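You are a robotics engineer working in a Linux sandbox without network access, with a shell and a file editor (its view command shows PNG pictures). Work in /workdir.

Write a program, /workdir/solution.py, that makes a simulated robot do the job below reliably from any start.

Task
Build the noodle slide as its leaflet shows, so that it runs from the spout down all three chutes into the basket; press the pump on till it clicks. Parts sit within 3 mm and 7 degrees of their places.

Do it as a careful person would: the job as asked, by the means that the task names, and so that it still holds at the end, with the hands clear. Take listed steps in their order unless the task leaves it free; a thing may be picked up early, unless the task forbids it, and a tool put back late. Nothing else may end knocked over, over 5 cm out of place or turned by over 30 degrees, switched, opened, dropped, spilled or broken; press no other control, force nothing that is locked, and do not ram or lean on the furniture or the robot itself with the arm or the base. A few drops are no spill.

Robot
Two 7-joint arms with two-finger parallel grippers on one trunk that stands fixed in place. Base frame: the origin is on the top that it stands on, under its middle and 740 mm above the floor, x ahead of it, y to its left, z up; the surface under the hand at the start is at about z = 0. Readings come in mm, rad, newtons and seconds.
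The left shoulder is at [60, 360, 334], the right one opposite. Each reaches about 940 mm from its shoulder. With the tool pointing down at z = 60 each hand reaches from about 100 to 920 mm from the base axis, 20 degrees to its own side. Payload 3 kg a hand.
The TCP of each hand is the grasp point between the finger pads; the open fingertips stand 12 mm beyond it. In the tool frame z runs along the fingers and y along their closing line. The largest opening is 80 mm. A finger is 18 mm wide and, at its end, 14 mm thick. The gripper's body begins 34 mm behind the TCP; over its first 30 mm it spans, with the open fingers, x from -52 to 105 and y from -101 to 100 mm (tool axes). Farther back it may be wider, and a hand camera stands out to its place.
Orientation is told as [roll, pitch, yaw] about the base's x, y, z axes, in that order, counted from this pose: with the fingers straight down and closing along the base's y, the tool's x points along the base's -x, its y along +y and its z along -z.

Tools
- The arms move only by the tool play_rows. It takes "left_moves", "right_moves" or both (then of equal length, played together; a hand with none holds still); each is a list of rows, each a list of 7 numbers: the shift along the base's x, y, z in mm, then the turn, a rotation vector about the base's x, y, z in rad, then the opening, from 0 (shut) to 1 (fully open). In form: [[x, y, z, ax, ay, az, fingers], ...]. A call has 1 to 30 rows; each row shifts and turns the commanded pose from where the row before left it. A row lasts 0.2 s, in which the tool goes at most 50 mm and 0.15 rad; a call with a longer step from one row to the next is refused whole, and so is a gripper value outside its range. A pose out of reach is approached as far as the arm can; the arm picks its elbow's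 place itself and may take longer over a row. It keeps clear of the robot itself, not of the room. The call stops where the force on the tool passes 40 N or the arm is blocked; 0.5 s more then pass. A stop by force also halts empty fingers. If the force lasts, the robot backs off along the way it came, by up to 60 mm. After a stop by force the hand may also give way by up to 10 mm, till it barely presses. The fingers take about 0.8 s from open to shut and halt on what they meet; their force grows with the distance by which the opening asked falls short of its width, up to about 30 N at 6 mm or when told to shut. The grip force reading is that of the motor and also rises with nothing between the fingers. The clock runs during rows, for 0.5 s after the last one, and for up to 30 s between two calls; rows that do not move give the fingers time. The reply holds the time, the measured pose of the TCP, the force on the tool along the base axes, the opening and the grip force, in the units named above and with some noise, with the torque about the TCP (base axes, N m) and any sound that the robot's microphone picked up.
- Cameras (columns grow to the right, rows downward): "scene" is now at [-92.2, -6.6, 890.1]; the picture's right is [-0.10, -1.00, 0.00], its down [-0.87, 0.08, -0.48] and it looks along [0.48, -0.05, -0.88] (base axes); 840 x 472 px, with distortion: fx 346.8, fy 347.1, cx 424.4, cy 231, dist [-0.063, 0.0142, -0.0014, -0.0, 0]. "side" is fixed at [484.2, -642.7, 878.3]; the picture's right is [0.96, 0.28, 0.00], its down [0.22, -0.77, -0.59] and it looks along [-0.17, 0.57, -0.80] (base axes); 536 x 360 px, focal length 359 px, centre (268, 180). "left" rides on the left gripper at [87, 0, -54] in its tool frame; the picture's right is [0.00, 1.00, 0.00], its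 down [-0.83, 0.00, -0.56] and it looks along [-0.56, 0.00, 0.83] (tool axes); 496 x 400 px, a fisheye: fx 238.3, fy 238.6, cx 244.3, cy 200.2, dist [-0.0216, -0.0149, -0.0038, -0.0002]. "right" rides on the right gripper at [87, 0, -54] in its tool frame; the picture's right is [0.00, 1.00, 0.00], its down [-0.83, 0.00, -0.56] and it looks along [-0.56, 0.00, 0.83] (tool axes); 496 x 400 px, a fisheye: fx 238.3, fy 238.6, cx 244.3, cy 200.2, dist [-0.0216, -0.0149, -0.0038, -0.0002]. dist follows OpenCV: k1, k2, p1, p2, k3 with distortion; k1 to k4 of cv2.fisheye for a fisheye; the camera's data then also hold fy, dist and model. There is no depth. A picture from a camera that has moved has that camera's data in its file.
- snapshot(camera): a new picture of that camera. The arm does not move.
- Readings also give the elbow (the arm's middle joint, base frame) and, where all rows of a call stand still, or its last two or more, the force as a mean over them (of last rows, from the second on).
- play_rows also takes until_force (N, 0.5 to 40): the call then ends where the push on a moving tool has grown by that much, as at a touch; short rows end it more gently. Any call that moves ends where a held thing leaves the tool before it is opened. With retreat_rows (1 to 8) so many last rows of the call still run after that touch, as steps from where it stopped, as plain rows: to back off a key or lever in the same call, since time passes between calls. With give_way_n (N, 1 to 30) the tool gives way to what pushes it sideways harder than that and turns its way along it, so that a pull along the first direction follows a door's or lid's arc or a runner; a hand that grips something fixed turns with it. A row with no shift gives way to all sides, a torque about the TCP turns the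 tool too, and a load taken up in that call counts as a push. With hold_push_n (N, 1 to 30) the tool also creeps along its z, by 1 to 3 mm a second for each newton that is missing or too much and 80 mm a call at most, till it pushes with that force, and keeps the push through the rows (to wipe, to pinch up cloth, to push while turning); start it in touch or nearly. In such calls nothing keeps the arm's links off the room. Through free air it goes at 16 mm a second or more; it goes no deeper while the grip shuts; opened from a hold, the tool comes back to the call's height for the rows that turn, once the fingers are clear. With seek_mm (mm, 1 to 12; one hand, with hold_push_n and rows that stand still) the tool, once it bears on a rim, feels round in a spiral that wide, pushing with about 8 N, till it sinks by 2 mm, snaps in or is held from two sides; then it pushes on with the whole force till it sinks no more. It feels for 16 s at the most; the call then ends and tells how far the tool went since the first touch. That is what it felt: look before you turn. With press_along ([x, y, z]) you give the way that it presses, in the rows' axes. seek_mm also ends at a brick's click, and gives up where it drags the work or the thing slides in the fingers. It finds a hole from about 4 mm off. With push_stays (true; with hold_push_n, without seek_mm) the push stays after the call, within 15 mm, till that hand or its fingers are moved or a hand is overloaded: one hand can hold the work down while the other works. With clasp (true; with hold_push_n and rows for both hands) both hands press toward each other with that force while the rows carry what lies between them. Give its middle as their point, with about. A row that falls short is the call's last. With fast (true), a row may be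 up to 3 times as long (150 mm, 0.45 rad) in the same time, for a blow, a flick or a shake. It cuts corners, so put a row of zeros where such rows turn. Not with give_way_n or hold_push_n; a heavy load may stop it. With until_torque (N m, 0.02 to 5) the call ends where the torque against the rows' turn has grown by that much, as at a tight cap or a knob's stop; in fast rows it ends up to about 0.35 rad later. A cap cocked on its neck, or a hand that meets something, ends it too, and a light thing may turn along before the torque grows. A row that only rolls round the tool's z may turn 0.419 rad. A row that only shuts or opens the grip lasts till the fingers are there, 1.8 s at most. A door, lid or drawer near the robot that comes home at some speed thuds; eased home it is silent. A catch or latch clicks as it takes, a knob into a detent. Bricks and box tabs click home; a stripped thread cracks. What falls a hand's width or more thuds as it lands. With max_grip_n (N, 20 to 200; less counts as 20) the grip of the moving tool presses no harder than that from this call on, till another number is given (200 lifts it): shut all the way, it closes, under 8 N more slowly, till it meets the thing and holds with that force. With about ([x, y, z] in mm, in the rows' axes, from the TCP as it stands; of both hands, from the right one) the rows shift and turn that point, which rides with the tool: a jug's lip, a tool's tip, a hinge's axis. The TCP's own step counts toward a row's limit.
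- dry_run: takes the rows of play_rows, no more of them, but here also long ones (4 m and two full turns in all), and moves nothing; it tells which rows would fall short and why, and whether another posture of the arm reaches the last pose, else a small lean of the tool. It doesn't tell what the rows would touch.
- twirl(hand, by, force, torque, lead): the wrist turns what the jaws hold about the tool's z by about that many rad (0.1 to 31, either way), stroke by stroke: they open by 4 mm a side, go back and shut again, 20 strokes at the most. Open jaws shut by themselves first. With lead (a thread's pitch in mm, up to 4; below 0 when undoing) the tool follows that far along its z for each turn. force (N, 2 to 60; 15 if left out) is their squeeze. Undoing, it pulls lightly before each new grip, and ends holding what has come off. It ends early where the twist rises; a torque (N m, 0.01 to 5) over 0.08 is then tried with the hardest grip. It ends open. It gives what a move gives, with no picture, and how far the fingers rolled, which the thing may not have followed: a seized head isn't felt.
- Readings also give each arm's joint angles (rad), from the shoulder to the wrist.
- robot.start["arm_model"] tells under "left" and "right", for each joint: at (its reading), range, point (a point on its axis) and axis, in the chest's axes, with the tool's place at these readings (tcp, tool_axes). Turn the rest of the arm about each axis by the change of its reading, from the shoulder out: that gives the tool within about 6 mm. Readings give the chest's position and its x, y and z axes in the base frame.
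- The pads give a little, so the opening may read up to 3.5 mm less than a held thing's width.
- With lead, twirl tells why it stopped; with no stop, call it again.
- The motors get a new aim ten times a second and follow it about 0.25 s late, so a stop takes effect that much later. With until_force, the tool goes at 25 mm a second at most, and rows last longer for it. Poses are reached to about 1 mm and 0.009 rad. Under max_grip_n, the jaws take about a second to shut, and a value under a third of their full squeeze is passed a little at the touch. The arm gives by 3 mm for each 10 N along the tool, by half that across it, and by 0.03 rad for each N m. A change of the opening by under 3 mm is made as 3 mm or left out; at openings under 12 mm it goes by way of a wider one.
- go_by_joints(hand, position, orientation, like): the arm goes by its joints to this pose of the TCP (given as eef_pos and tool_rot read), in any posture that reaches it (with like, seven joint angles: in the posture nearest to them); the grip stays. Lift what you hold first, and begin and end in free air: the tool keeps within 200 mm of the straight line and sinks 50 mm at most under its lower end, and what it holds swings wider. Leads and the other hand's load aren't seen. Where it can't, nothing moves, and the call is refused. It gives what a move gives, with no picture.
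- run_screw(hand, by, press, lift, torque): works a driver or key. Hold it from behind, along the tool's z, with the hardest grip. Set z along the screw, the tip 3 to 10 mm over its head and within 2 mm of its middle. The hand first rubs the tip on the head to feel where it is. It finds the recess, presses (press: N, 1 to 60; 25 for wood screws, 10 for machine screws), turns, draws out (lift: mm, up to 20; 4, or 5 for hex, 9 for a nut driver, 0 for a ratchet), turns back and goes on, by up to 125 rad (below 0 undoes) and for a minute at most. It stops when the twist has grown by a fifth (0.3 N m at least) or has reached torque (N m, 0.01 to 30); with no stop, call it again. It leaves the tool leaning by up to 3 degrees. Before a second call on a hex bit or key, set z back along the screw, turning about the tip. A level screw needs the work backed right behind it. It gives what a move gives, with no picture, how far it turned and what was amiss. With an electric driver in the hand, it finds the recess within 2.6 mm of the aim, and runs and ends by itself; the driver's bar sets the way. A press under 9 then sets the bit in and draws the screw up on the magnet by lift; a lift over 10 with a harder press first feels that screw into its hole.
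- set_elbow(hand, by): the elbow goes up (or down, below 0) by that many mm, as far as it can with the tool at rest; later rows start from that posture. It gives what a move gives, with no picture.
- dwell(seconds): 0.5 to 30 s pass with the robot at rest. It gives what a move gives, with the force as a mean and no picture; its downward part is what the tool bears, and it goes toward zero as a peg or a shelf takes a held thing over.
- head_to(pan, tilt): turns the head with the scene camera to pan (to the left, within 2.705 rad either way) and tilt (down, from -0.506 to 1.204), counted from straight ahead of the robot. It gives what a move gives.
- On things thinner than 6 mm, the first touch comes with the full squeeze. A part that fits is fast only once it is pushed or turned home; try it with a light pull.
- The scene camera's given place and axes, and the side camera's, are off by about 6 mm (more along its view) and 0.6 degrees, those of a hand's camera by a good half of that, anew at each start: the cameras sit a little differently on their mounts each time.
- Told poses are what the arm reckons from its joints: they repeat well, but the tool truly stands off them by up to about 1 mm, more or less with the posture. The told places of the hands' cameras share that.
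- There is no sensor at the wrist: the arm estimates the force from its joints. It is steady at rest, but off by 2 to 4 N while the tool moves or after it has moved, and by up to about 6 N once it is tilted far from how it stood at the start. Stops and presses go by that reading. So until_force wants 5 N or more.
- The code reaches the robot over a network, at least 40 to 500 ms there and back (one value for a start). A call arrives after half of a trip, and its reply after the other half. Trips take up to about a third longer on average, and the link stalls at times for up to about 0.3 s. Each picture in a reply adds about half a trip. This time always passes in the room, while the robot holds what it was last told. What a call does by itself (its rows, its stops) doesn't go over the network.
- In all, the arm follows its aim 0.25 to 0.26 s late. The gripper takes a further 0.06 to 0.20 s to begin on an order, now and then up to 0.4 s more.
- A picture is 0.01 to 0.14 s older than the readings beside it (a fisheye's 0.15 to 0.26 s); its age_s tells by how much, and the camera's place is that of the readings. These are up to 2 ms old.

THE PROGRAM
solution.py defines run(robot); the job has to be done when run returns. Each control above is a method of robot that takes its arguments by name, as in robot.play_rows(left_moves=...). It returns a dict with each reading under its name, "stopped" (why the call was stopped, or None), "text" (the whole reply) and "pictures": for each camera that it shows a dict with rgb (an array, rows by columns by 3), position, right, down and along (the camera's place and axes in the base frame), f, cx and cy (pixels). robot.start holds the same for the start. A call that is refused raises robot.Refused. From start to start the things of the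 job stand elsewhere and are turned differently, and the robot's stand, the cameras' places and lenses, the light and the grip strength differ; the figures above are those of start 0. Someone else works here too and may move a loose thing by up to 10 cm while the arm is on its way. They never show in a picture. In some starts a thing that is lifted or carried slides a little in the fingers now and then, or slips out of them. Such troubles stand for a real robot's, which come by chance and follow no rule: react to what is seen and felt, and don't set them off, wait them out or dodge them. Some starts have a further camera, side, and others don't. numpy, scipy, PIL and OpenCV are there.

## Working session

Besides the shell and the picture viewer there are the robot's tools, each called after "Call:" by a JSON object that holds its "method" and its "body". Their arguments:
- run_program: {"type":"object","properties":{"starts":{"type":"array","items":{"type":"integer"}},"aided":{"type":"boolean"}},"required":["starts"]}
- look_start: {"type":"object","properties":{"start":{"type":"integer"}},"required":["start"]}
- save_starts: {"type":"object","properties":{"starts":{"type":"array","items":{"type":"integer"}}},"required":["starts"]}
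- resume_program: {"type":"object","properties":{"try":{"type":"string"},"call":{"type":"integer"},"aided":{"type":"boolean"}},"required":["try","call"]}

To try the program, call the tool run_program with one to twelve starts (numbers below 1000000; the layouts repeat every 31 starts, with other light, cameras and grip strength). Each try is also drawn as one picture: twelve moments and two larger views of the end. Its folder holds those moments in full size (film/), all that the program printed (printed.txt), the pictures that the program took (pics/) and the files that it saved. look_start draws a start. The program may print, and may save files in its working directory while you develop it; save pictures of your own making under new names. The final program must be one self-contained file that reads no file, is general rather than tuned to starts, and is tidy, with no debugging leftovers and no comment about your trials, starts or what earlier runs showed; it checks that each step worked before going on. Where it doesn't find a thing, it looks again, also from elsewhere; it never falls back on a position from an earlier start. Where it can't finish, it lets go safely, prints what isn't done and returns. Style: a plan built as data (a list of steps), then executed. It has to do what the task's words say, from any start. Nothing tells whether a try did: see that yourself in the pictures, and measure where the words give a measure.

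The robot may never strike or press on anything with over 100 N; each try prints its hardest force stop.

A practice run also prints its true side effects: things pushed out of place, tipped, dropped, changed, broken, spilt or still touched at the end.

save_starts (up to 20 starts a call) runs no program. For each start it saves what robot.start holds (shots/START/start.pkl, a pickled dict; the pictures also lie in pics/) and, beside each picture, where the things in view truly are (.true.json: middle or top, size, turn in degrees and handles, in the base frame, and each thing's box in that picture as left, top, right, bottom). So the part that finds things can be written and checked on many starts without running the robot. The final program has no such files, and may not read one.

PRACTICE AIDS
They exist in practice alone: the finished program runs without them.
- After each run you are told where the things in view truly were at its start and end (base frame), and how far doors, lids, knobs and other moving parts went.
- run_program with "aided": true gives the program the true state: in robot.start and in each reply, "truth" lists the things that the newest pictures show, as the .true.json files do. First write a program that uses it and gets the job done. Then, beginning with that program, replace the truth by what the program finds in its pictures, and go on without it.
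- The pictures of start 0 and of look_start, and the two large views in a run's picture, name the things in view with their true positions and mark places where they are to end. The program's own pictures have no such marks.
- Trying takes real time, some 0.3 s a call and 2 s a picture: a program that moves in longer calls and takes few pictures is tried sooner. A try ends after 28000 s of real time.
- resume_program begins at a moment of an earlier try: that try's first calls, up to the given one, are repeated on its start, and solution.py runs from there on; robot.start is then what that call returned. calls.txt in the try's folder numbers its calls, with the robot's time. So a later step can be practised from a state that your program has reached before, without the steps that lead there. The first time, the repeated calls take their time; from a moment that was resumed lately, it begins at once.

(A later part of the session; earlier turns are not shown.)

```bash
cd /workdir; cat src/h_room.py src/i_plan.py
```

```text
# ---------------------------------------------------------------------------
# Free space, and paths through it
# ---------------------------------------------------------------------------

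FLOOR = 9.0             # just above the boards that the parts lie on
HIGH = 400.0            # a hand at this height is well above everything
TIGHT, ROOMY = 1.5, 16.0
HEAD_STAND = np.concatenate([thinned(cylinder(55, z, z + 1).reshape(-1, 3), 5) for z in range(0, 900, 15)])


@dataclass(eq=False)
class Stance:
    """An arm's hand, its pose, joint angles and opening, and the points of what it holds (in the tool frame)."""
    hand: str
    tool: np.ndarray
    q: np.ndarray
    opening: float = MAX_OPENING
    load: np.ndarray = field(default_factory=lambda: np.zeros((0, 3)))


class Room:
    """What one arm has to keep clear of: the things, the table, the other arm, and all beyond the workplace."""

    def __init__(self, rig, hand, things, other, bounds, floor):
        self.hand, self.arm, self.bounds, self.floor = hand, rig.arms[hand], bounds, floor
        self.middle = np.array([420, bounds[:, 1].mean() + 100 * SIDE[hand]])
        far_arm = rig.arms[other.hand]
        self.far_balls, self.far_berth = far_arm.balls(other.q)[0], far_arm.berth
        far_hand = apply(other.tool, np.concatenate([hand_skin(round(other.opening)), other.load]))
        cloud = Cloud(np.concatenate([HEAD_STAND, far_hand, *(thing.skin for thing in things)]))
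        self.tree, self.hand_gap = cloud.tree, cloud.gap
        self.near = self.arm.ball_link <= 1

    def link_gap(self, q, tools, opening):
        """The least gap of the links to anything, and of the hand to the links, over many postures."""
        balls, radii = self.arm.balls(q), self.arm.ball_radius
        moving = self.arm.ball_link > 1
        centres, sizes = balls[:, moving], radii[moving]
        gaps = [(self.tree.query(centres, distance_upper_bound=100)[0] - sizes).min(),
                (centres[..., 2] - sizes).min() - self.floor,
                (centres[..., :2] - sizes[:, None] - self.bounds[0]).min(),
                (self.bounds[1] - centres[..., :2] - sizes[:, None]).min(),
                (np.linalg.norm(centres[:, :, None] - self.far_balls, axis=3) - sizes[:, None] - self.far_berth).min()]
        berth = np.concatenate([self.arm.berth[self.near], self.far_berth])
        for tool, own in zip(tools, balls):
            others = apply(inv(tool), np.concatenate([own[self.near], self.far_balls]))
            gaps.append((box_distances(others, hand_boxes(opening)) - berth).min())
        return min(gaps)

    def is_clear(self, stance, tools, margin):
        """Whether the hand and its load keep a margin at all these poses."""
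        corners = box_corners(hand_boxes(stance.opening))
        for tool in tools:
            extent, load = apply(tool, corners), apply(tool, stance.load)
            if (min(extent[:, 2].min(), load[:, 2].min(initial=np.inf)) < self.floor + margin
                    or (extent[:, :2] < self.bounds[0]).any() or (extent[:, :2] > self.bounds[1]).any()
                    or self.hand_gap(tool, stance.opening) < margin
                    or self.tree.query(load, distance_upper_bound=margin)[0].min(initial=np.inf) < margin):
                return False
        return True

    def postures(self, tool, opening, like=None, margin=10):
        """Good joint angles for a tool pose, best first, as (cost, angles)."""
        (options,), (reached,) = self.arm.postures(tool)
        found = []
        for q in options[reached]:
            cost = 12 * max(0.0, 0.27 - self.arm.slack(q)) + 0.7 * abs(q[2]) + 0.3 * abs(q[4]) + 2 * max(0.0, 1.8 - q[3])
            if self.arm.slack(q) > 0.06 and (gap := self.link_gap(q, [tool], opening)) > margin:
                found.append((cost + max(0.0, 10 - gap) + (0 if like is None else 0.3 * np.abs(q - like).sum()), q))
        return sorted(found, key=lambda entry: entry[0])

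    def ascent(self, stance, height):
        """Up to a height, if need be slanting inwards or off the shoulder: the poses and the angles at the top, or None."""
        rise, here = max(0.0, height - stance.tool[2, 3]), place_of(stance.tool)[:2]
        inwards, outwards = self.middle - here, unit(here - self.arm.shoulder[:2])
        slants = itertools.product((0.3 * inwards, 70 * outwards, 0.6 * inwards, 140 * outwards), (0.4 * rise, 0))
        for aside, straight in ((np.zeros(2), rise), *slants):
            corner, top = raised(stance.tool, straight), shift(*aside, rise) @ stance.tool
            first, second = evenly([stance.tool, corner]), evenly([corner, top]) if aside.any() else []
            postures = self.arm.follow(stance.q, first + second)
            if (postures is not None and self.link_gap(postures, first + second, stance.opening) > 0
                    and self.is_clear(stance, first, TIGHT) and self.is_clear(stance, second[1:], ROOMY / 2)):
                return first + second, postures[-1]
        return None

    def path(self, start, goal, q):
        """Up, across and down to a tool pose: the poses on the way and the stance at the end, or None."""
        end = Stance(start.hand, goal, q, start.opening, start.load)
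        for lift in (0, 30, 70, 120, 180, 250):
            height = min(start.tool[2, 3], goal[2, 3]) + lift
            rising = self.ascent(start, height)
            sinking = rising and self.ascent(end, height)
            if not sinking:
                continue
            up, over = rising[0][-1], sinking[0][-1]
            arc = self.arm.tools(np.linspace(rising[1], sinking[1], 8))
            arc = [nudged(pose, step_between(arc[0], up) * (1 - t) + step_between(arc[-1], over) * t)
                   for pose, t in zip(arc, np.linspace(0, 1, 8))]
            across = evenly(arc)
            near = [min(gap_between(pose, tool)[0] for tool in (start.tool, goal)) < 15 for pose in across]
            if all(self.is_clear(start, [pose], TIGHT if close else ROOMY) for pose, close in zip(across, near)):
                poses = rising[0] + across + sinking[0][-2::-1] + [goal]
                postures = self.arm.follow(start.q, poses)
                if postures is not None and self.link_gap(postures[::2], poses[::2], start.opening) > 0:
                    return poses, Stance(start.hand, goal, postures[-1], start.opening, start.load)
        return None


def raised(pose, height):
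    return shift(0, 0, height) @ pose


def backed(tool, distance):
    return tool @ shift(0, 0, -distance)


def evenly(poses, mm=35.0, rad=0.12):
    """Poses a row apart along the line through the given ones."""
    steps = [step_between(a, b) for a, b in zip(poses, poses[1:])]
    rows = np.cumsum([0] + [max(np.linalg.norm(s[:3]) / mm, np.linalg.norm(s[3:]) / rad, 1e-6) for s in steps])
    places = np.interp(np.linspace(0, rows[-1], int(rows[-1]) + 2)[1:-1], rows, np.arange(len(poses)))
    return [nudged(poses[int(t)], steps[int(t)] * (t % 1)) for t in places] + [poses[-1]]


# ---------------------------------------------------------------------------
# Choosing grasps, hand-overs and ways
# ---------------------------------------------------------------------------

STAND_OFF = 70.0        # the hand looks at a part from this far before it takes it and after it has left it
LIFT = 55.0
HOVER = PEG_LENGTH + 24.0


@dataclass(eq=False)
class Grasp:
    tool: np.ndarray        # in the part's frame
    width: float
    opening: float          # of the fingers as they come and go
    cost: float = 0.0

    @property
    def lean(self):
        return tilt_of(self.tool @ FINGERS_DOWN)


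@dataclass
class Pick:
    hand: str
    grasp: Grasp
    q: np.ndarray           # at the stand-off
    lifted: Stance = None
    cost: float = 0.0


@dataclass
class HandOver:
    meeting: np.ndarray     # the part's pose
    giver_q: np.ndarray
    taker: Pick


@dataclass
class Delivery:
    seat: np.ndarray
    q: np.ndarray           # at the hover
    cost: float


@dataclass(frozen=True)
class Effort:
    """How far the planner goes to find a way."""
    fine: bool              # more grasps, with less room to spare
    lean: float             # degrees by which the hand may lean as it sets the part down
    hand_overs: int


EFFORTS = (Effort(False, 55, 0), Effort(False, 55, 1), Effort(True, 55, 0), Effort(True, 55, 1),
           Effort(True, 100, 0), Effort(True, 100, 1))
ASIDE = (Effort(False, 55, 0), Effort(True, 65, 0))     # for setting a part down on the way


def grasps_of(kind, pose, fine):
    """The grasps of a part, with some closing level however it lies."""
    level = np.degrees(np.arctan2(pose[2, 1], pose[2, 0])) if tilt_of(pose) > 8 else 0.0
    stride, leeway, found = (0.5, 8.0, []) if fine else (1.0, 14.0, [])
    for grip in (grip for grip in kind.grips if fine or grip.cost < AWKWARD):
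        bearings = level + np.arange(0, 360, 15 * stride) if grip.all_round else [0]
        pitches = np.interp(np.arange(0, len(grip.pitches) - 0.9, stride), range(len(grip.pitches)), grip.pitches)
        flips = (0,) if grip.all_round and np.allclose(grip.pose[:2, 2:], 0) else (0, 180)
        for pitch, flip in itertools.product(np.unique(wrap(np.append(pitches, -pitches))), flips):
            tool = grip.pose @ turn(Y, pitch) @ turn(Z, flip) @ FINGERS_DOWN @ shift(0, 0, -PAD_MIDDLE)
            found += [Grasp(turn(Z, b) @ tool, grip.width, grip.width + leeway, grip.cost) for b in bearings]
    return found


@functools.cache
def all_grasps(kind, fine):
    return [grasp for grasp in grasps_of(kind, np.eye(4), fine) if grasp.cost < AWKWARD]


def kept_still(kind, grasp, before, after):
    """The grasp, turned back by as much as a round part is newly seen to be turned about its axis."""
    back = turn(Z, -yaw_of(inv(before) @ after) if kind.round_body else 0)
    return replace(grasp, tool=back @ grasp.tool)


def load_of(kind, grasp):
    return apply(inv(grasp.tool), thinned(kind.mesh.skin, 5))


@functools.cache
def cloud_of(kind):
    return Cloud(kind.mesh.skin)


def fits_round(kind, grasp):
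    """Whether the fingers can come down on the part and shut without meeting it elsewhere."""
    gap = cloud_of(kind).gap
    return (gap(grasp.tool, grasp.width + 4) > 0.3
            and all(gap(backed(grasp.tool, d), grasp.opening) > 1.5 for d in (0, 15, 30)))


def depth_in_floor(kind, pose, grasp):
    """By how much the open hand would be too low for what the part rests on."""
    ground = np.clip(apply(pose, kind.mesh.corners)[:, 2].min(), 0, FLOOR)
    heights = apply(pose @ grasp.tool, box_corners(hand_boxes(grasp.opening)))[:, 2]
    return max(0.0, ground + 2 - heights.min(), FLOOR + 2 - heights[:8 * len(PALM_BOXES)].min())


class Planner:
    """Finds how a part can get from a pose to one of some seats. With a goal, these are stops on the way there."""

    def __init__(self, shop, part, pose, seats, goal=()):
        self.shop, self.part, self.kind, self.pose, self.seats, self.goal = shop, part, part.kind, pose, seats, goal
        self.rooms = {hand: shop.room(hand, without=part, other=shop.resting(OTHER[hand])) for hand in SIDE}
        self.picks, self.seatings = functools.cache(self._picks), functools.cache(self._seatings)
        self.dead_ends = {}

    def leads_on(self, seat):
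        if self.goal and id(seat) not in self.dead_ends:
            onward = Planner(self.shop, self.part, seat, self.goal)
            self.dead_ends[id(seat)] = not any(onward.best_pick(effort) for effort in EFFORTS[:2])
        return not self.dead_ends.get(id(seat))

    def pick_by(self, hand, grasp, margin):
        """How a hand gets to a grasp of the part and lifts it, or None."""
        room, tool, opening = self.rooms[hand], self.pose @ grasp.tool, grasp.opening
        coming = [backed(tool, d) for d in (15, 30, 50, STAND_OFF)]
        going = [raised(tool, z) for z in (20, 40, LIFT)]
        gap = room.hand_gap(tool, opening)
        if (gap < 2 or any(mm < 4 and angle < 12 for mm, angle in (gap_between(tool, bad) for bad in self.shop.failed))
                or not fits_round(self.kind, grasp) or any(room.hand_gap(t, opening) < 2 for t in coming + going)):
            return None
        for strain, q in room.postures(tool, opening, margin=margin):
            before, after = room.arm.follow(q, coming), room.arm.follow(q, going)
            if before is not None and after is not None and room.link_gap(before, coming, opening) > 0:
                lifted = Stance(hand, going[-1], after[-1], grasp.width, load_of(self.kind, grasp))
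                return Pick(hand, grasp, before[-1], lifted, grasp.cost + strain + max(0.0, 12 - gap) / 3)
        return None

    def _picks(self, hand, fine):
        """Ways for a hand to take the part where it lies."""
        options = []
        for grasp in grasps_of(self.kind, self.pose, fine):
            tool = self.pose @ grasp.tool
            tilt, slant = tilt_of(tool @ FINGERS_DOWN), np.degrees(np.arcsin(min(1.0, abs(tool[2, 1]))))
            short = depth_in_floor(self.kind, self.pose, grasp) / -tool[2, 2] if tilt < 62 else np.inf
            if short < 5:
                cost = grasp.cost + tilt / 15 + slant / 20 + short / 3 + (grasp.lean / 15 if grasp.lean < 55 else 0)
                options.append(replace(grasp, tool=backed(grasp.tool, short), cost=cost))
        picks = (self.pick_by(hand, grasp, 0 if fine else 10) for grasp in sorted(options, key=lambda g: g.cost))
        return list(itertools.islice(filter(None, picks), 150 if fine else 60))

    def can_get_to(self, pick):
        stand_off = backed(self.pose @ pick.grasp.tool, STAND_OFF)
        return self.rooms[pick.hand].ascent(Stance(pick.hand, stand_off, pick.q, pick.grasp.opening), HIGH) is not None

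    def _seatings(self, hand, grasp, lean):
        """The seats at which this hand can set the part down and let go, leaning by so many degrees at most."""
        room, opening, found = self.rooms[hand], grasp.opening, []
        for seat in self.seats:
            tool = seat @ grasp.tool
            if tilt_of(tool @ FINGERS_DOWN) > lean:
                continue
            going = [backed(tool, d) for d in (25, 50, STAND_OFF)]
            gap = min(room.hand_gap(t, opening) for t in (tool, raised(tool, 20), raised(tool, HOVER), *going))
            if gap < 3 or depth_in_floor(self.kind, seat, grasp) > 2:
                continue
            for strain, q in room.postures(tool, opening)[:1]:
                before, after = room.arm.follow(q, [raised(tool, HOVER)]), room.arm.follow(q, going)
                if before is not None and after is not None and room.link_gap(after, going, opening) > 0:
                    found.append(Delivery(seat, before[-1], strain + max(0.0, 14 - gap) / 3))
        return found

    def delivery(self, stance, grasp, effort):
        """How the holding hand gets the part to a seat, or None."""
        room = self.rooms[stance.hand]
        options = [replace(option, cost=option.cost + 0.25 * np.abs(option.q - stance.q).max())
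                   for option in self.seatings(stance.hand, grasp, effort.lean) if not self.dead_ends.get(id(option.seat))]
        for option in sorted(options, key=lambda option: option.cost)[:6]:
            tool = option.seat @ grasp.tool
            way = room.path(stance, raised(tool, HOVER), option.q)
            if way and room.arm.follow(way[1].q, [tool, backed(tool, STAND_OFF)]) is not None and self.leads_on(option.seat):
                return option
        return None

    def takers(self, giver, grasp, effort):
        """Grasps by which the other hand can take the part from this one, best first."""
        holding = Cloud(apply(grasp.tool, hand_skin(round(grasp.width))))
        leaving = Cloud(np.concatenate([apply(backed(grasp.tool, d), hand_skin(round(grasp.opening))) for d in (0, 25)]))
        last, options, found = effort.hand_overs == 1, [], []
        for other in all_grasps(self.kind, effort.fine):
            apart = np.degrees(np.arccos(np.clip(other.tool[:3, 2] @ grasp.tool[:3, 2], -1, 1)))
            if apart > 65 and not (last and other.lean > effort.lean - 8):
                options.append((other.cost + last * other.lean / 8 + max(0, 100 - apart) / 20, other))
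        for cost, other in sorted(options, key=lambda entry: entry[0]):
            gap = leaving.gap(other.tool, other.width)
            for d in (0, 20, 45) if gap > 3 else ():
                gap = min(gap, holding.gap(backed(other.tool, d), other.opening))
            if gap > 3 and fits_round(self.kind, other):
                onward = [option.cost for option in self.seatings(OTHER[giver], other, effort.lean)] if last else [0]
                if onward:
                    found.append((cost + max(0.0, 10 - gap) / 2 + min(onward), other))
            if len(found) == 8:
                break
        return [other for _, other in sorted(found, key=lambda entry: entry[0])]

    def meetings(self, giver, grasp, other):
        """Poses of the part at which both hands can hold it, best first, with both arms' angles."""
        arms, side = self.shop.rig.arms, SIDE[giver]
        ahead, back = grasp.tool[:3, 2], other.tool[:3, 2]
        middle = np.clip(self.shop.middle, -100, 100)
        ups = [-back, -back - ahead / 2, -back - ahead]
        if np.linalg.norm(back + ahead) < 0.5:
            ups = [sign * np.cross(grasp.tool[:3, 1], ahead) for sign in (1, -1)]
        poses = []
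        for up, swing in itertools.product(ups, (0, -30, 30, -60, 60)):
            turned = turn(Z, swing - 90 * side) @ inv(frame(ahead - back, up, place_of(grasp.tool)))
            poses += [shift(x, middle + y * side, z) @ turned
                      for x, y, z in itertools.product((300, 400), (-170, 0, 170), (230, 330))]
        poses = np.array(poses)
        costs, angles = poses[:, 2, 3] / 200, []
        for hand, tool in ((giver, grasp.tool), (OTHER[giver], other.tool)):
            q, reached = arms[hand].postures(poses @ tool, (0.0, -0.8, 0.8))
            strain = 12 * np.maximum(0, 0.45 - arms[hand].slack(q)) + 0.5 * np.abs(q[..., 2])
            strain[~reached] = np.inf
            costs = costs + strain.min(axis=1)
            angles.append(q[np.arange(len(q)), strain.argmin(axis=1)])
        return [(poses[k], angles[0][k], angles[1][k]) for k in np.argsort(costs)[:60] if costs[k] < 7]

    def roomy_meetings(self, stance, grasp, other):
        """Those meetings that are well clear of all else, and that the taker can get to."""
        giver, taker = stance.hand, OTHER[stance.hand]
        for meeting, giver_q, taker_q in self.meetings(giver, grasp, other):
            giving = replace(stance, tool=meeting @ grasp.tool, q=giver_q)
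            taking = Stance(taker, meeting @ other.tool, taker_q, other.width, load_of(self.kind, other))
            if not all(self.rooms[s.hand].is_clear(s, [s.tool], FAR - 1) for s in (giving, taking)):
                continue
            room = self.shop.room(taker, without=self.part, other=giving)
            coming = room.arm.follow(taker_q, [backed(taking.tool, d) for d in (35, STAND_OFF)])
            if coming is not None and room.link_gap(taker_q, [taking.tool], other.width) > 15:
                waiting = Stance(taker, backed(taking.tool, STAND_OFF), coming[-1], other.opening)
                if room.ascent(waiting, HIGH):
                    yield HandOver(meeting, giver_q, Pick(taker, other, coming[-1], taking))

    def hand_over(self, stance, grasp, effort):
        """How the holding hand passes the part on, so that it gets to a seat, or None."""
        room, rest = self.rooms[stance.hand], replace(effort, hand_overs=effort.hand_overs - 1)
        for other in self.takers(stance.hand, grasp, effort)[:3]:
            for plan in itertools.islice(self.roomy_meetings(stance, grasp, other), 5):
                giving = plan.meeting @ grasp.tool
                way = room.path(stance, giving, plan.giver_q)
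                if (way and room.arm.follow(way[1].q, [backed(giving, d) for d in (35, STAND_OFF)]) is not None
                        and self.onward(plan.taker.lifted, other, [rest])):
                    return plan
        return None

    def onward(self, stance, grasp, efforts=EFFORTS):
        """What the holding hand is to do next: a delivery, a hand-over or None."""
        plans = ((self.hand_over if effort.hand_overs else self.delivery)(stance, grasp, effort) for effort in efforts)
        return next(filter(None, plans), None)

    def best_pick(self, effort):
        """The best way to take the part that leads on to a seat, or None."""
        picks = sorted((pick for hand in SIDE for pick in self.picks(hand, effort.fine)), key=lambda pick: pick.cost)
        if effort.hand_overs:
            picks = itertools.islice(filter(self.can_get_to, picks), 30 // effort.hand_overs ** 2)
            return next((pick for pick in picks if self.hand_over(pick.lifted, pick.grasp, effort)), None)
        least, best = np.inf, None
        for pick in picks:
            found = pick.cost < least - 0.5 and self.delivery(pick.lifted, pick.grasp, effort)
            if found and pick.cost + found.cost < least and self.can_get_to(pick):
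                least, best = pick.cost + found.cost, pick
        return best
```

```bash
cd /workdir; cat src/j_shop.py
```

```text
# ---------------------------------------------------------------------------
# What is known about the workplace, and how the hands get about in it
# ---------------------------------------------------------------------------

LEVELS = (0.0, BASIN_FLOOR, 8.0)    # what a part can stand on: the table, the basin, a board
UNSEEN_TOP = 170.0      # no part stands higher on the table than this
PARTS_REACH = 640.0     # the parts lie up to this far to either side of the basin
BOARD = 400.0           # parts on one board lie within this of each other
SEARCHED = ((370, 0), (220, -280), (220, 280), (500, -280), (500, 280), (170, 0), (560, 0), (350, -480), (350, 480))


@dataclass
class Hold:
    hand: str
    part: Thing
    grasp: Grasp
    source: np.ndarray      # where the part was taken from
    troubles: int = 0


def viewpoint(target, distance, yaw, elevation):
    """The tool pose from which the hand's camera looks at a point."""
    tool = turn(Z, yaw) @ turn(Y, elevation - 56) @ FINGERS_DOWN
    camera = tool @ CAMERA_ON_TOOL
    return shift(np.asarray(target) - camera[:3, 2] * distance - place_of(camera)) @ tool


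class Shop:
    def __init__(self, rig):
        self.rig = rig
        self.basin = None
        self.loose = []
        self.stacks = {site: [] for site in (*POSTS, "ring")}
        self.floor = UNSEEN_TOP
        self.hold = None
        self.failed = []        # tool poses of grasps that went wrong
        self.surprises = []     # pictures that did not show what was expected
        self.leads = []         # where missing parts were last seen

    @property
    def middle(self):
        return self.basin.middle[1] if self.basin else 0.0

    @property
    def built(self):
        return [part for stack in self.stacks.values() for part in stack]

    @property
    def free_hands(self):
        return [hand for hand in SIDE if not (self.hold and self.hold.hand == hand)]

    def things(self, *without):
        return [thing for thing in (self.basin, *self.built, *self.loose, self.hold and self.hold.part)
                if thing is not None and thing not in without]

    def missing(self, kind):
        return kind.count - sum(thing.kind is kind for thing in self.things())

    def stance(self, hand):
        stance = Stance(hand, self.rig.tool(hand), self.rig.posture(hand), self.rig.width(hand))
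        if hand not in self.free_hands:
            stance.load = load_of(self.hold.part.kind, self.hold.grasp)
        return stance

    def resting(self, hand):
        tool = shift(380, SIDE[hand] * max(450, SIDE[hand] * self.middle + 420), 450) @ FINGERS_DOWN
        return Stance(hand, tool, self.rig.arms[hand].postures(tool, (0.0,))[0][0, 0])

    def room(self, hand, without=None, other=None):
        bounds = np.array([[-300, min(-620, self.middle - 620)], [780, self.middle + 640]])
        things = self.things(without, self.hold and self.hold.part)
        return Room(self.rig, hand, things, other or self.stance(OTHER[hand]), bounds, self.floor)

    def seats(self, step):
        """The poses in which the step's part is in its place."""
        if step.site == "ring":
            return [self.basin.pose @ shift(*RING, BASIN_FLOOR) @ turn(Z, yaw) for yaw in range(0, 360, 30)]
        top = self.basin.pose @ shift(*POSTS[step.site][1:], POST_TOP)
        for below in self.stacks[step.site][:step.level]:
            top = below.pose @ shift(0, 0, below.kind.top)
        return [top @ turn(Z, heading) for heading in step.headings]

    def spots(self, part, source):
        """Poses at the roomiest places in which a part can be put aside, upright or as it lay."""
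        others = cKDTree(np.concatenate([thing.skin[:, :2] for thing in self.things(part)]))
        places = np.array([(x, self.middle + side * y, LEVELS[-1])
                           for x in (280, 340, 400, 460) for y in (240, 300, 360) for side in SIDE.values()])
        room = np.minimum(others.query(places[:, :2])[0], 90) - np.linalg.norm(places[:, :2] - [380, 0], axis=1) / 8
        chosen, poses = [], []
        for place in places[np.argsort(-room)]:
            if len(chosen) < 3 and all(np.linalg.norm(place - other) > 100 for other in chosen):
                chosen.append(place)
        for place, yaw, attitude in itertools.product(chosen, range(0, 360, 45), (np.eye(4), source)):
            pose = turn(Z, yaw) @ shift(-apply(attitude, part.kind.mesh.middle)) @ attitude
            poses.append(shift(place - Z * apply(pose, part.kind.mesh.corners)[:, 2].min()) @ pose)
        return [pose for pose in poses if others.query(apply(pose, part.kind.mesh.skin)[:, :2])[0].min() > 15]

    # Moving

    def go(self, hand, poses):
        stopped = self.rig.play(hand, [*poses, poses[-1]])["stopped"]
        distance, angle = gap_between(self.rig.tool(hand), poses[-1])
        if stopped or distance > 5 or angle > 3:
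            raise Trouble(f"the {hand} hand ended {distance:.0f} mm and {angle:.0f} degrees short ({stopped})")

    def climb(self, hand):
        stance = self.stance(hand)
        if stance.tool[2, 3] < HIGH - 10:
            way = self.room(hand).ascent(stance, HIGH)
            note("   blind climb", hand, stance.tool, stance.q) if not way else None  #DEV
            self.rig.play(hand, way[0] if way else evenly([stance.tool, raised(stance.tool, HIGH - stance.tool[2, 3])]))
            if self.rig.tool(hand)[2, 3] < HIGH - 70:
                raise Trouble(f"the {hand} hand can't get up")

    def rest(self, hand):
        resting = self.resting(hand)
        if np.abs(self.rig.posture(hand) - resting.q).max() > 0.3 or max(gap_between(self.rig.tool(hand), resting.tool)) > 8:
            self.climb(hand)
            if not self.rig.jump(hand, resting.tool, resting.q):
                self.rig.slide(hand, shift(place_of(resting.tool) - place_of(self.rig.tool(hand))) @ self.rig.tool(hand))
                if not self.rig.jump(hand, resting.tool, resting.q):
                    raise Trouble(f"the {hand} hand does not get to its resting place")

    def travel(self, hand, goal, q):
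        """Brings a hand to a pose, if there is a clear way. An empty one takes up the posture q on the way."""
        room, stance = self.room(hand), self.stance(hand)
        way = room.path(stance, goal, q)
        if hand in self.free_hands and (way is None or np.abs(way[1].q - q).max() > 0.4):
            above = room.ascent(Stance(hand, goal, q, stance.opening), HIGH)
            if above:
                self.climb(hand)
                jumped = self.rig.jump(hand, above[0][-1], above[1])
                way = ([*above[0][::-1], goal], None) if jumped else room.path(self.stance(hand), goal, q)
        if way:
            self.go(hand, way[0])
        return way is not None

    def withdraw(self, hand):
        """Takes a hand to its resting place, by a planned way if there is one."""
        resting = self.resting(hand)
        if not self.travel(hand, resting.tool, resting.q):
            self.rest(hand)

    # Looking over the table

    def look_from(self, hand, tools):
        """A picture from the first of the poses that the hand can get to, as a list; empty if there is none."""
        room, stance = self.room(hand), self.stance(hand)
        for tool in tools:
            postures = room.postures(tool, stance.opening, stance.q)
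            if postures and room.is_clear(stance, [tool], ROOMY) and self.travel(hand, tool, postures[0][1]):
                return [self.rig.look(hand)]
        return []

    def look_at(self, hand, target, distance, yaw, elevation):
        swings = (0, 20, -20, 40, -40, 70, -70)
        return self.look_from(hand, [viewpoint(target, distance, yaw + swing, elevation) for swing in swings])

    def look_over(self, hand):
        """Pictures of the basin and of the table on this hand's side of it."""
        side, centre = SIDE[hand], place_of(self.basin.pose)
        y = centre[1] + side * 310
        self.rest(OTHER[hand])
        sights = ((centre, 320, -75 * side, 60), (centre + 60 * X, 380, 0, 75), (centre, 320, 50 * side, 60),
                  ((350, y + 50 * side, 20), 340, 60 * side, 58), ((430, y, 20), 340, 0, 62),
                  ((300, y, 20), 380, 0, 90), ((330, y, 20), 340, -150 * side, 60))
        return [view for sight in sights for view in self.look_at(hand, *sight)]

    def look_around(self, target, distance=310, count=4):
        """Pictures of a place from several sides."""
        views = []
        for hand in sorted(self.free_hands, key=lambda hand: -SIDE[hand] * (target[1] - self.middle)):
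            tools = [viewpoint(target, distance, -yaw * SIDE[hand], elevation) for elevation in (60, 85, 48)
                     for yaw in (-90, -60, -30, 0, 30, 60, 90, 120, 150, 180, -150, -120)]
            while len(views) < count and tools:
                self.rest(OTHER[hand])
                new = self.look_from(hand, tools := [tool for tool in tools if all(
                    np.linalg.norm(place_of(tool @ CAMERA_ON_TOOL) - view.eye) > 0.55 * distance for view in views)])
                views, tools = views + new, tools if new else []
        return views

    def find_basin(self):
        for pan, aside in ((0.25, 0), (0.0, 150), (0.55, 150), (-0.4, 0)):
            for hand in SIDE:
                tool = shift(-aside, 0, aside / 2) @ self.resting(hand).tool
                self.climb(hand)
                self.rig.jump(hand, tool, self.rig.arms[hand].postures(tool, (0.0,))[0][0, 0])
            self.rig.call("head_to", pan=pan, tilt=1.1)
            found = find(BASIN, [self.rig.look("scene")], [], (200, -300), (520, 450), 1)
            if found:
                return found[0]
        raise Trouble("the basin is not to be seen")

    def survey(self):
        """Finds the basin, the leaflet and the parts, and how the hands' cameras sit on their mounts."""
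        self.basin, self.loose = None, []
        self.basin = self.find_basin()
        views = [view for hand in SIDE for view in self.look_over(hand)]
        self.basin = best_fit(BASIN, [self.basin.pose, self.basin.pose @ turn(Z, 180)], views, [], (14, 10, 7, 5))[1]
        self.calibrate(views, (12, 9, 7, 5, 4, 3, 2, 2))
        self.find_missing(views)
        self.calibrate(views, (3, 2, 2))
        self.search()

    def calibrate(self, views, reaches):
        fit([self.basin], views, self.things(self.basin), reaches, upright_tie(self.basin, 0.2, 0.1),
            [self.rig.mounts[hand] for hand in SIDE])
        note("basin", self.basin.pose, likeness(self.basin, views, []), *self.rig.mounts.values())  #DEV

    def find(self, kind, views, wanted):
        x, reach = ((500, 750), 250) if kind is LEAFLET else ((60, 680), PARTS_REACH)
        low, high = np.column_stack([x, self.middle + np.array([-reach, reach])])
        return find(kind, views, self.things(), low, high, wanted)

    def find_missing(self, views):
        for kind in filter(self.missing, (LEAFLET, *PARTS)):
            for thing in self.find(kind, views, self.missing(kind)):
                self.loose.append(thing)
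                if kind in PARTS:
                    self.refine(thing, thing.views)

    def seen_in_place(self, thing, views):
        """Whether the views show a thing where it is believed to be; None where too few of them look there."""
        others = self.things(thing)
        close = nearest_views([v for v in views if not hidden_by(others, v.eye, thing.middle[None])[0]], thing.middle, 4)
        return self.sight(thing, close, 0.4, 1)[0] > 0.8 * CONVINCING if len(close) > 1 else None

    def forget(self, part):
        self.loose.remove(part)
        self.leads.append(part.middle)

    def take_stock(self, views):
        """Drops from the books what the views show to be gone, and looks in them for all that is missing."""
        close = [view for view in nearest_views(views, self.basin.middle, 5) if np.linalg.norm(view.eye - self.basin.middle) < 450]
        if len(close) > 1 and not self.follow_basin(close):
            centre = self.basin.middle[:2]
            for found in find(BASIN, close, [], centre - 130, centre + 130, 1):
                self.move_basin(found.pose)
                self.follow_basin(close)
        seen = {part: self.seen_in_place(part, views) for part in self.loose if part.kind in PARTS}
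        gone = [part for part in seen if seen[part] is False]
        note("gone", *(p.kind.name for p in gone), *(p.pose for p in gone)) if gone else None  #DEV
        for part in seen:       # a board takes along all that is on it
            if not seen[part] and any(np.linalg.norm(part.middle - other.middle) < BOARD for other in gone):
                self.forget(part)
        self.find_missing(views)
        for stack in self.stacks.values():
            if stack and not self.missing(stack[-1].kind) and self.seen_in_place(stack[-1], views) is False:
                note("doubted", stack[-1].kind.name, stack[-1].pose)  #DEV
                for part in self.find(stack[-1].kind, views, 1):
                    if likeness(part, part.views, self.things()) > 1.5 * CONVINCING:
                        note("come off", part.kind.name, part.pose)  #DEV
                        self.loose.append(part)
                        stack.pop()

    def search(self):
        """Looks from more places for as long as something is missing, first where it was last seen."""
        self.floor = UNSEEN_TOP
        places = [np.array([x, self.middle + y, 20]) for x, y in SEARCHED]
        visited = []
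        while any(map(self.missing, (LEAFLET, *PARTS))) and (self.leads or places):
            place = np.array([*(self.leads or places).pop(0)[:2], 20])
            if all(np.linalg.norm(place - earlier) > 90 for earlier in visited):
                note("search", place, *(k.name for k in (LEAFLET, *PARTS) if self.missing(k)))  #DEV
                visited.append(place)
                self.take_stock(self.look_around(place, 340))
        self.floor, self.leads = FLOOR, []

    def look_again(self, place):
        """Finds out what has moved near a place."""
        for hand in SIDE:
            self.climb(hand)
        self.floor = UNSEEN_TOP
        views, self.surprises = self.surprises + self.look_around(np.array([*place[:2], 20])), []
        self.take_stock(views)
        self.search()

    # Looking closely

    def sight(self, part, views, mm, degrees, reaches=(3, 2, 2)):
        """The pose near the known one that fits the views, as (likeness, pose)."""
        seen, others = Thing(part.kind, part.pose), self.things(part)
        tie = part.pose, stiffness(part.pose, part.pose, [mm] * 3 + [degrees] * 3)
        fit([seen], views, others, reaches, {seen: tie})
        return likeness(seen, views, others), seen.pose

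    def refine(self, part, views):
        """Fits a loose part to all views of it, and stands it straight where they allow that."""
        others = self.things(part)
        fit([part], views, others, (3, 2))
        if part.kind.keyed:
            settle_peg(part, views, others)
        fit([part], views, others, (2, 2))
        least, middle = 0.85 * likeness(part, views, others), part.middle
        for level in LEVELS if tilt_of(part.pose) < 20 and part.pose[2, 3] < 16 else ():
            straight = Thing(part.kind, upright(*middle[:2], level, yaw_of(part.pose)) @ shift(*-part.kind.mesh.middle[:2], 0))
            fit([straight], views, others, (4, 3, 2, 2), upright_tie(straight, level, 0.15))
            if (score := likeness(straight, views, others)) > least:
                least, part.pose = score, straight.pose
        note(part.kind.name, part.pose, likeness(part, views, others), len(views))  #DEV

    def move_basin(self, pose):
        move = pose @ inv(self.basin.pose)
        for thing in (self.basin, *self.built):
            thing.pose = move @ thing.pose

    def follow_basin(self, views):
        """Follows the basin, and what is built on it, to where the views show it close by. Tells whether they do."""
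        seen, others = Thing(BASIN, self.basin.pose), self.things(self.basin)
        guess = upright(*place_of(seen.pose)[:2], 0, yaw_of(seen.pose))
        fit([seen], views, others, (5, 3, 2, 2), {seen: (guess, stiffness(guess, guess, [20, 20, 0.7, 0.15, 0.15, 10]))})
        score = likeness(seen, views, others)
        note("   basin seen", inv(self.basin.pose) @ seen.pose, score)  #DEV
        if score > CONVINCING:
            self.move_basin(seen.pose)
        return score > CONVINCING

    def sight_basin(self, view):
        if not self.follow_basin([view]):
            raise Trouble("the basin is not where it was")

    def sight_loose(self, part, view):
        """Checks that a loose part is still where it was, and adds the view to those of it."""
        score, pose = self.sight(part, [view], 1, 3, (6, 4, 3, 2))
        aside = np.cross(apply(pose, part.kind.mesh.middle) - part.middle, unit(part.middle - view.eye))
        note("   loose seen", inv(part.pose) @ pose, score, np.linalg.norm(aside))  #DEV
        if score < CONVINCING or np.linalg.norm(aside) > 2.5:
            self.forget(part)
            self.surprises.append(view)
            raise Trouble(f"the {part.kind.name} is not where it was")
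        part.views = [view, *part.views[:5]]
        self.refine(part, part.views)

    def is_held(self):
        return self.rig.asked[self.hold.hand] == 0 and self.rig.width(self.hold.hand) > max(1.0, self.hold.grasp.width / 3)

    def sight_held(self, *views):
        """Finds how the part now sits in the fingers. Tells whether it is seen there."""
        hold, tool = self.hold, self.rig.tool(self.hold.hand)
        part, others = hold.part, self.things(hold.part)
        part.pose = tool @ inv(hold.grasp.tool)
        pads, tried = tool @ shift(0, 0, PAD_MIDDLE), []
        slips = [(sunk, Y * pitch) for sunk in (0, 6, 12) for pitch in (0, 12, -12, 28, -28)]
        for sunk, swing in slips + [(0, X * 4), (0, X * -4), (0, Z * 5), (0, Z * -5)]:
            seen = Thing(part.kind, raised(pads @ spin(np.radians(swing)) @ inv(pads) @ part.pose, -sunk))
            for reaches in ((8, 6, 4, 3), (2, 2)):
                fit([seen], views, others, reaches, {seen: (seen.pose, stiffness(seen.pose, pads, [1.5, 1, 1.5, 3, 3, 3]))})
                if part.kind.keyed and len(reaches) > 2:
                    settle_peg(seen, views, others)
            tried.append((likeness(seen, views, others), seen.pose))
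            if len(tried) == 1 and tried[0][0] > 2 * CONVINCING and np.linalg.norm(seen.middle - part.middle) < 2:
                break
        score, pose = max(tried, key=lambda entry: entry[0])
        note("   held seen", inv(tool) @ pose @ inv(part.pose) @ tool, score, len(tried))  #DEV
        if score > 0.75 * CONVINCING:
            part.pose, hold.grasp = pose, replace(hold.grasp, tool=inv(pose) @ tool)
        return score > 0.75 * CONVINCING

    def sight_placed(self, part, seat, view):
        """Finds a part that stands free over its seat, at any height on the peg. Tells whether it is seen there."""
        others, tried = self.things(part), []
        for height in (0, 4, 8, 12):
            seen = Thing(part.kind, raised(seat, height))
            tie = seen.pose, stiffness(seen.pose, seen.pose, [0.5, 0.5, 3, 1, 1, 3])
            fit([seen], [view], others, (5, 4, 3, 2, 2), {seen: tie})
            tried.append((likeness(seen, [view], others), seen.pose))
        score, part.pose = max(tried, key=lambda entry: entry[0])
        note("   placed", inv(seat) @ part.pose, score, np.array([t[0] * 100 for t in tried]).round())  #DEV
        return score > CONVINCING
```

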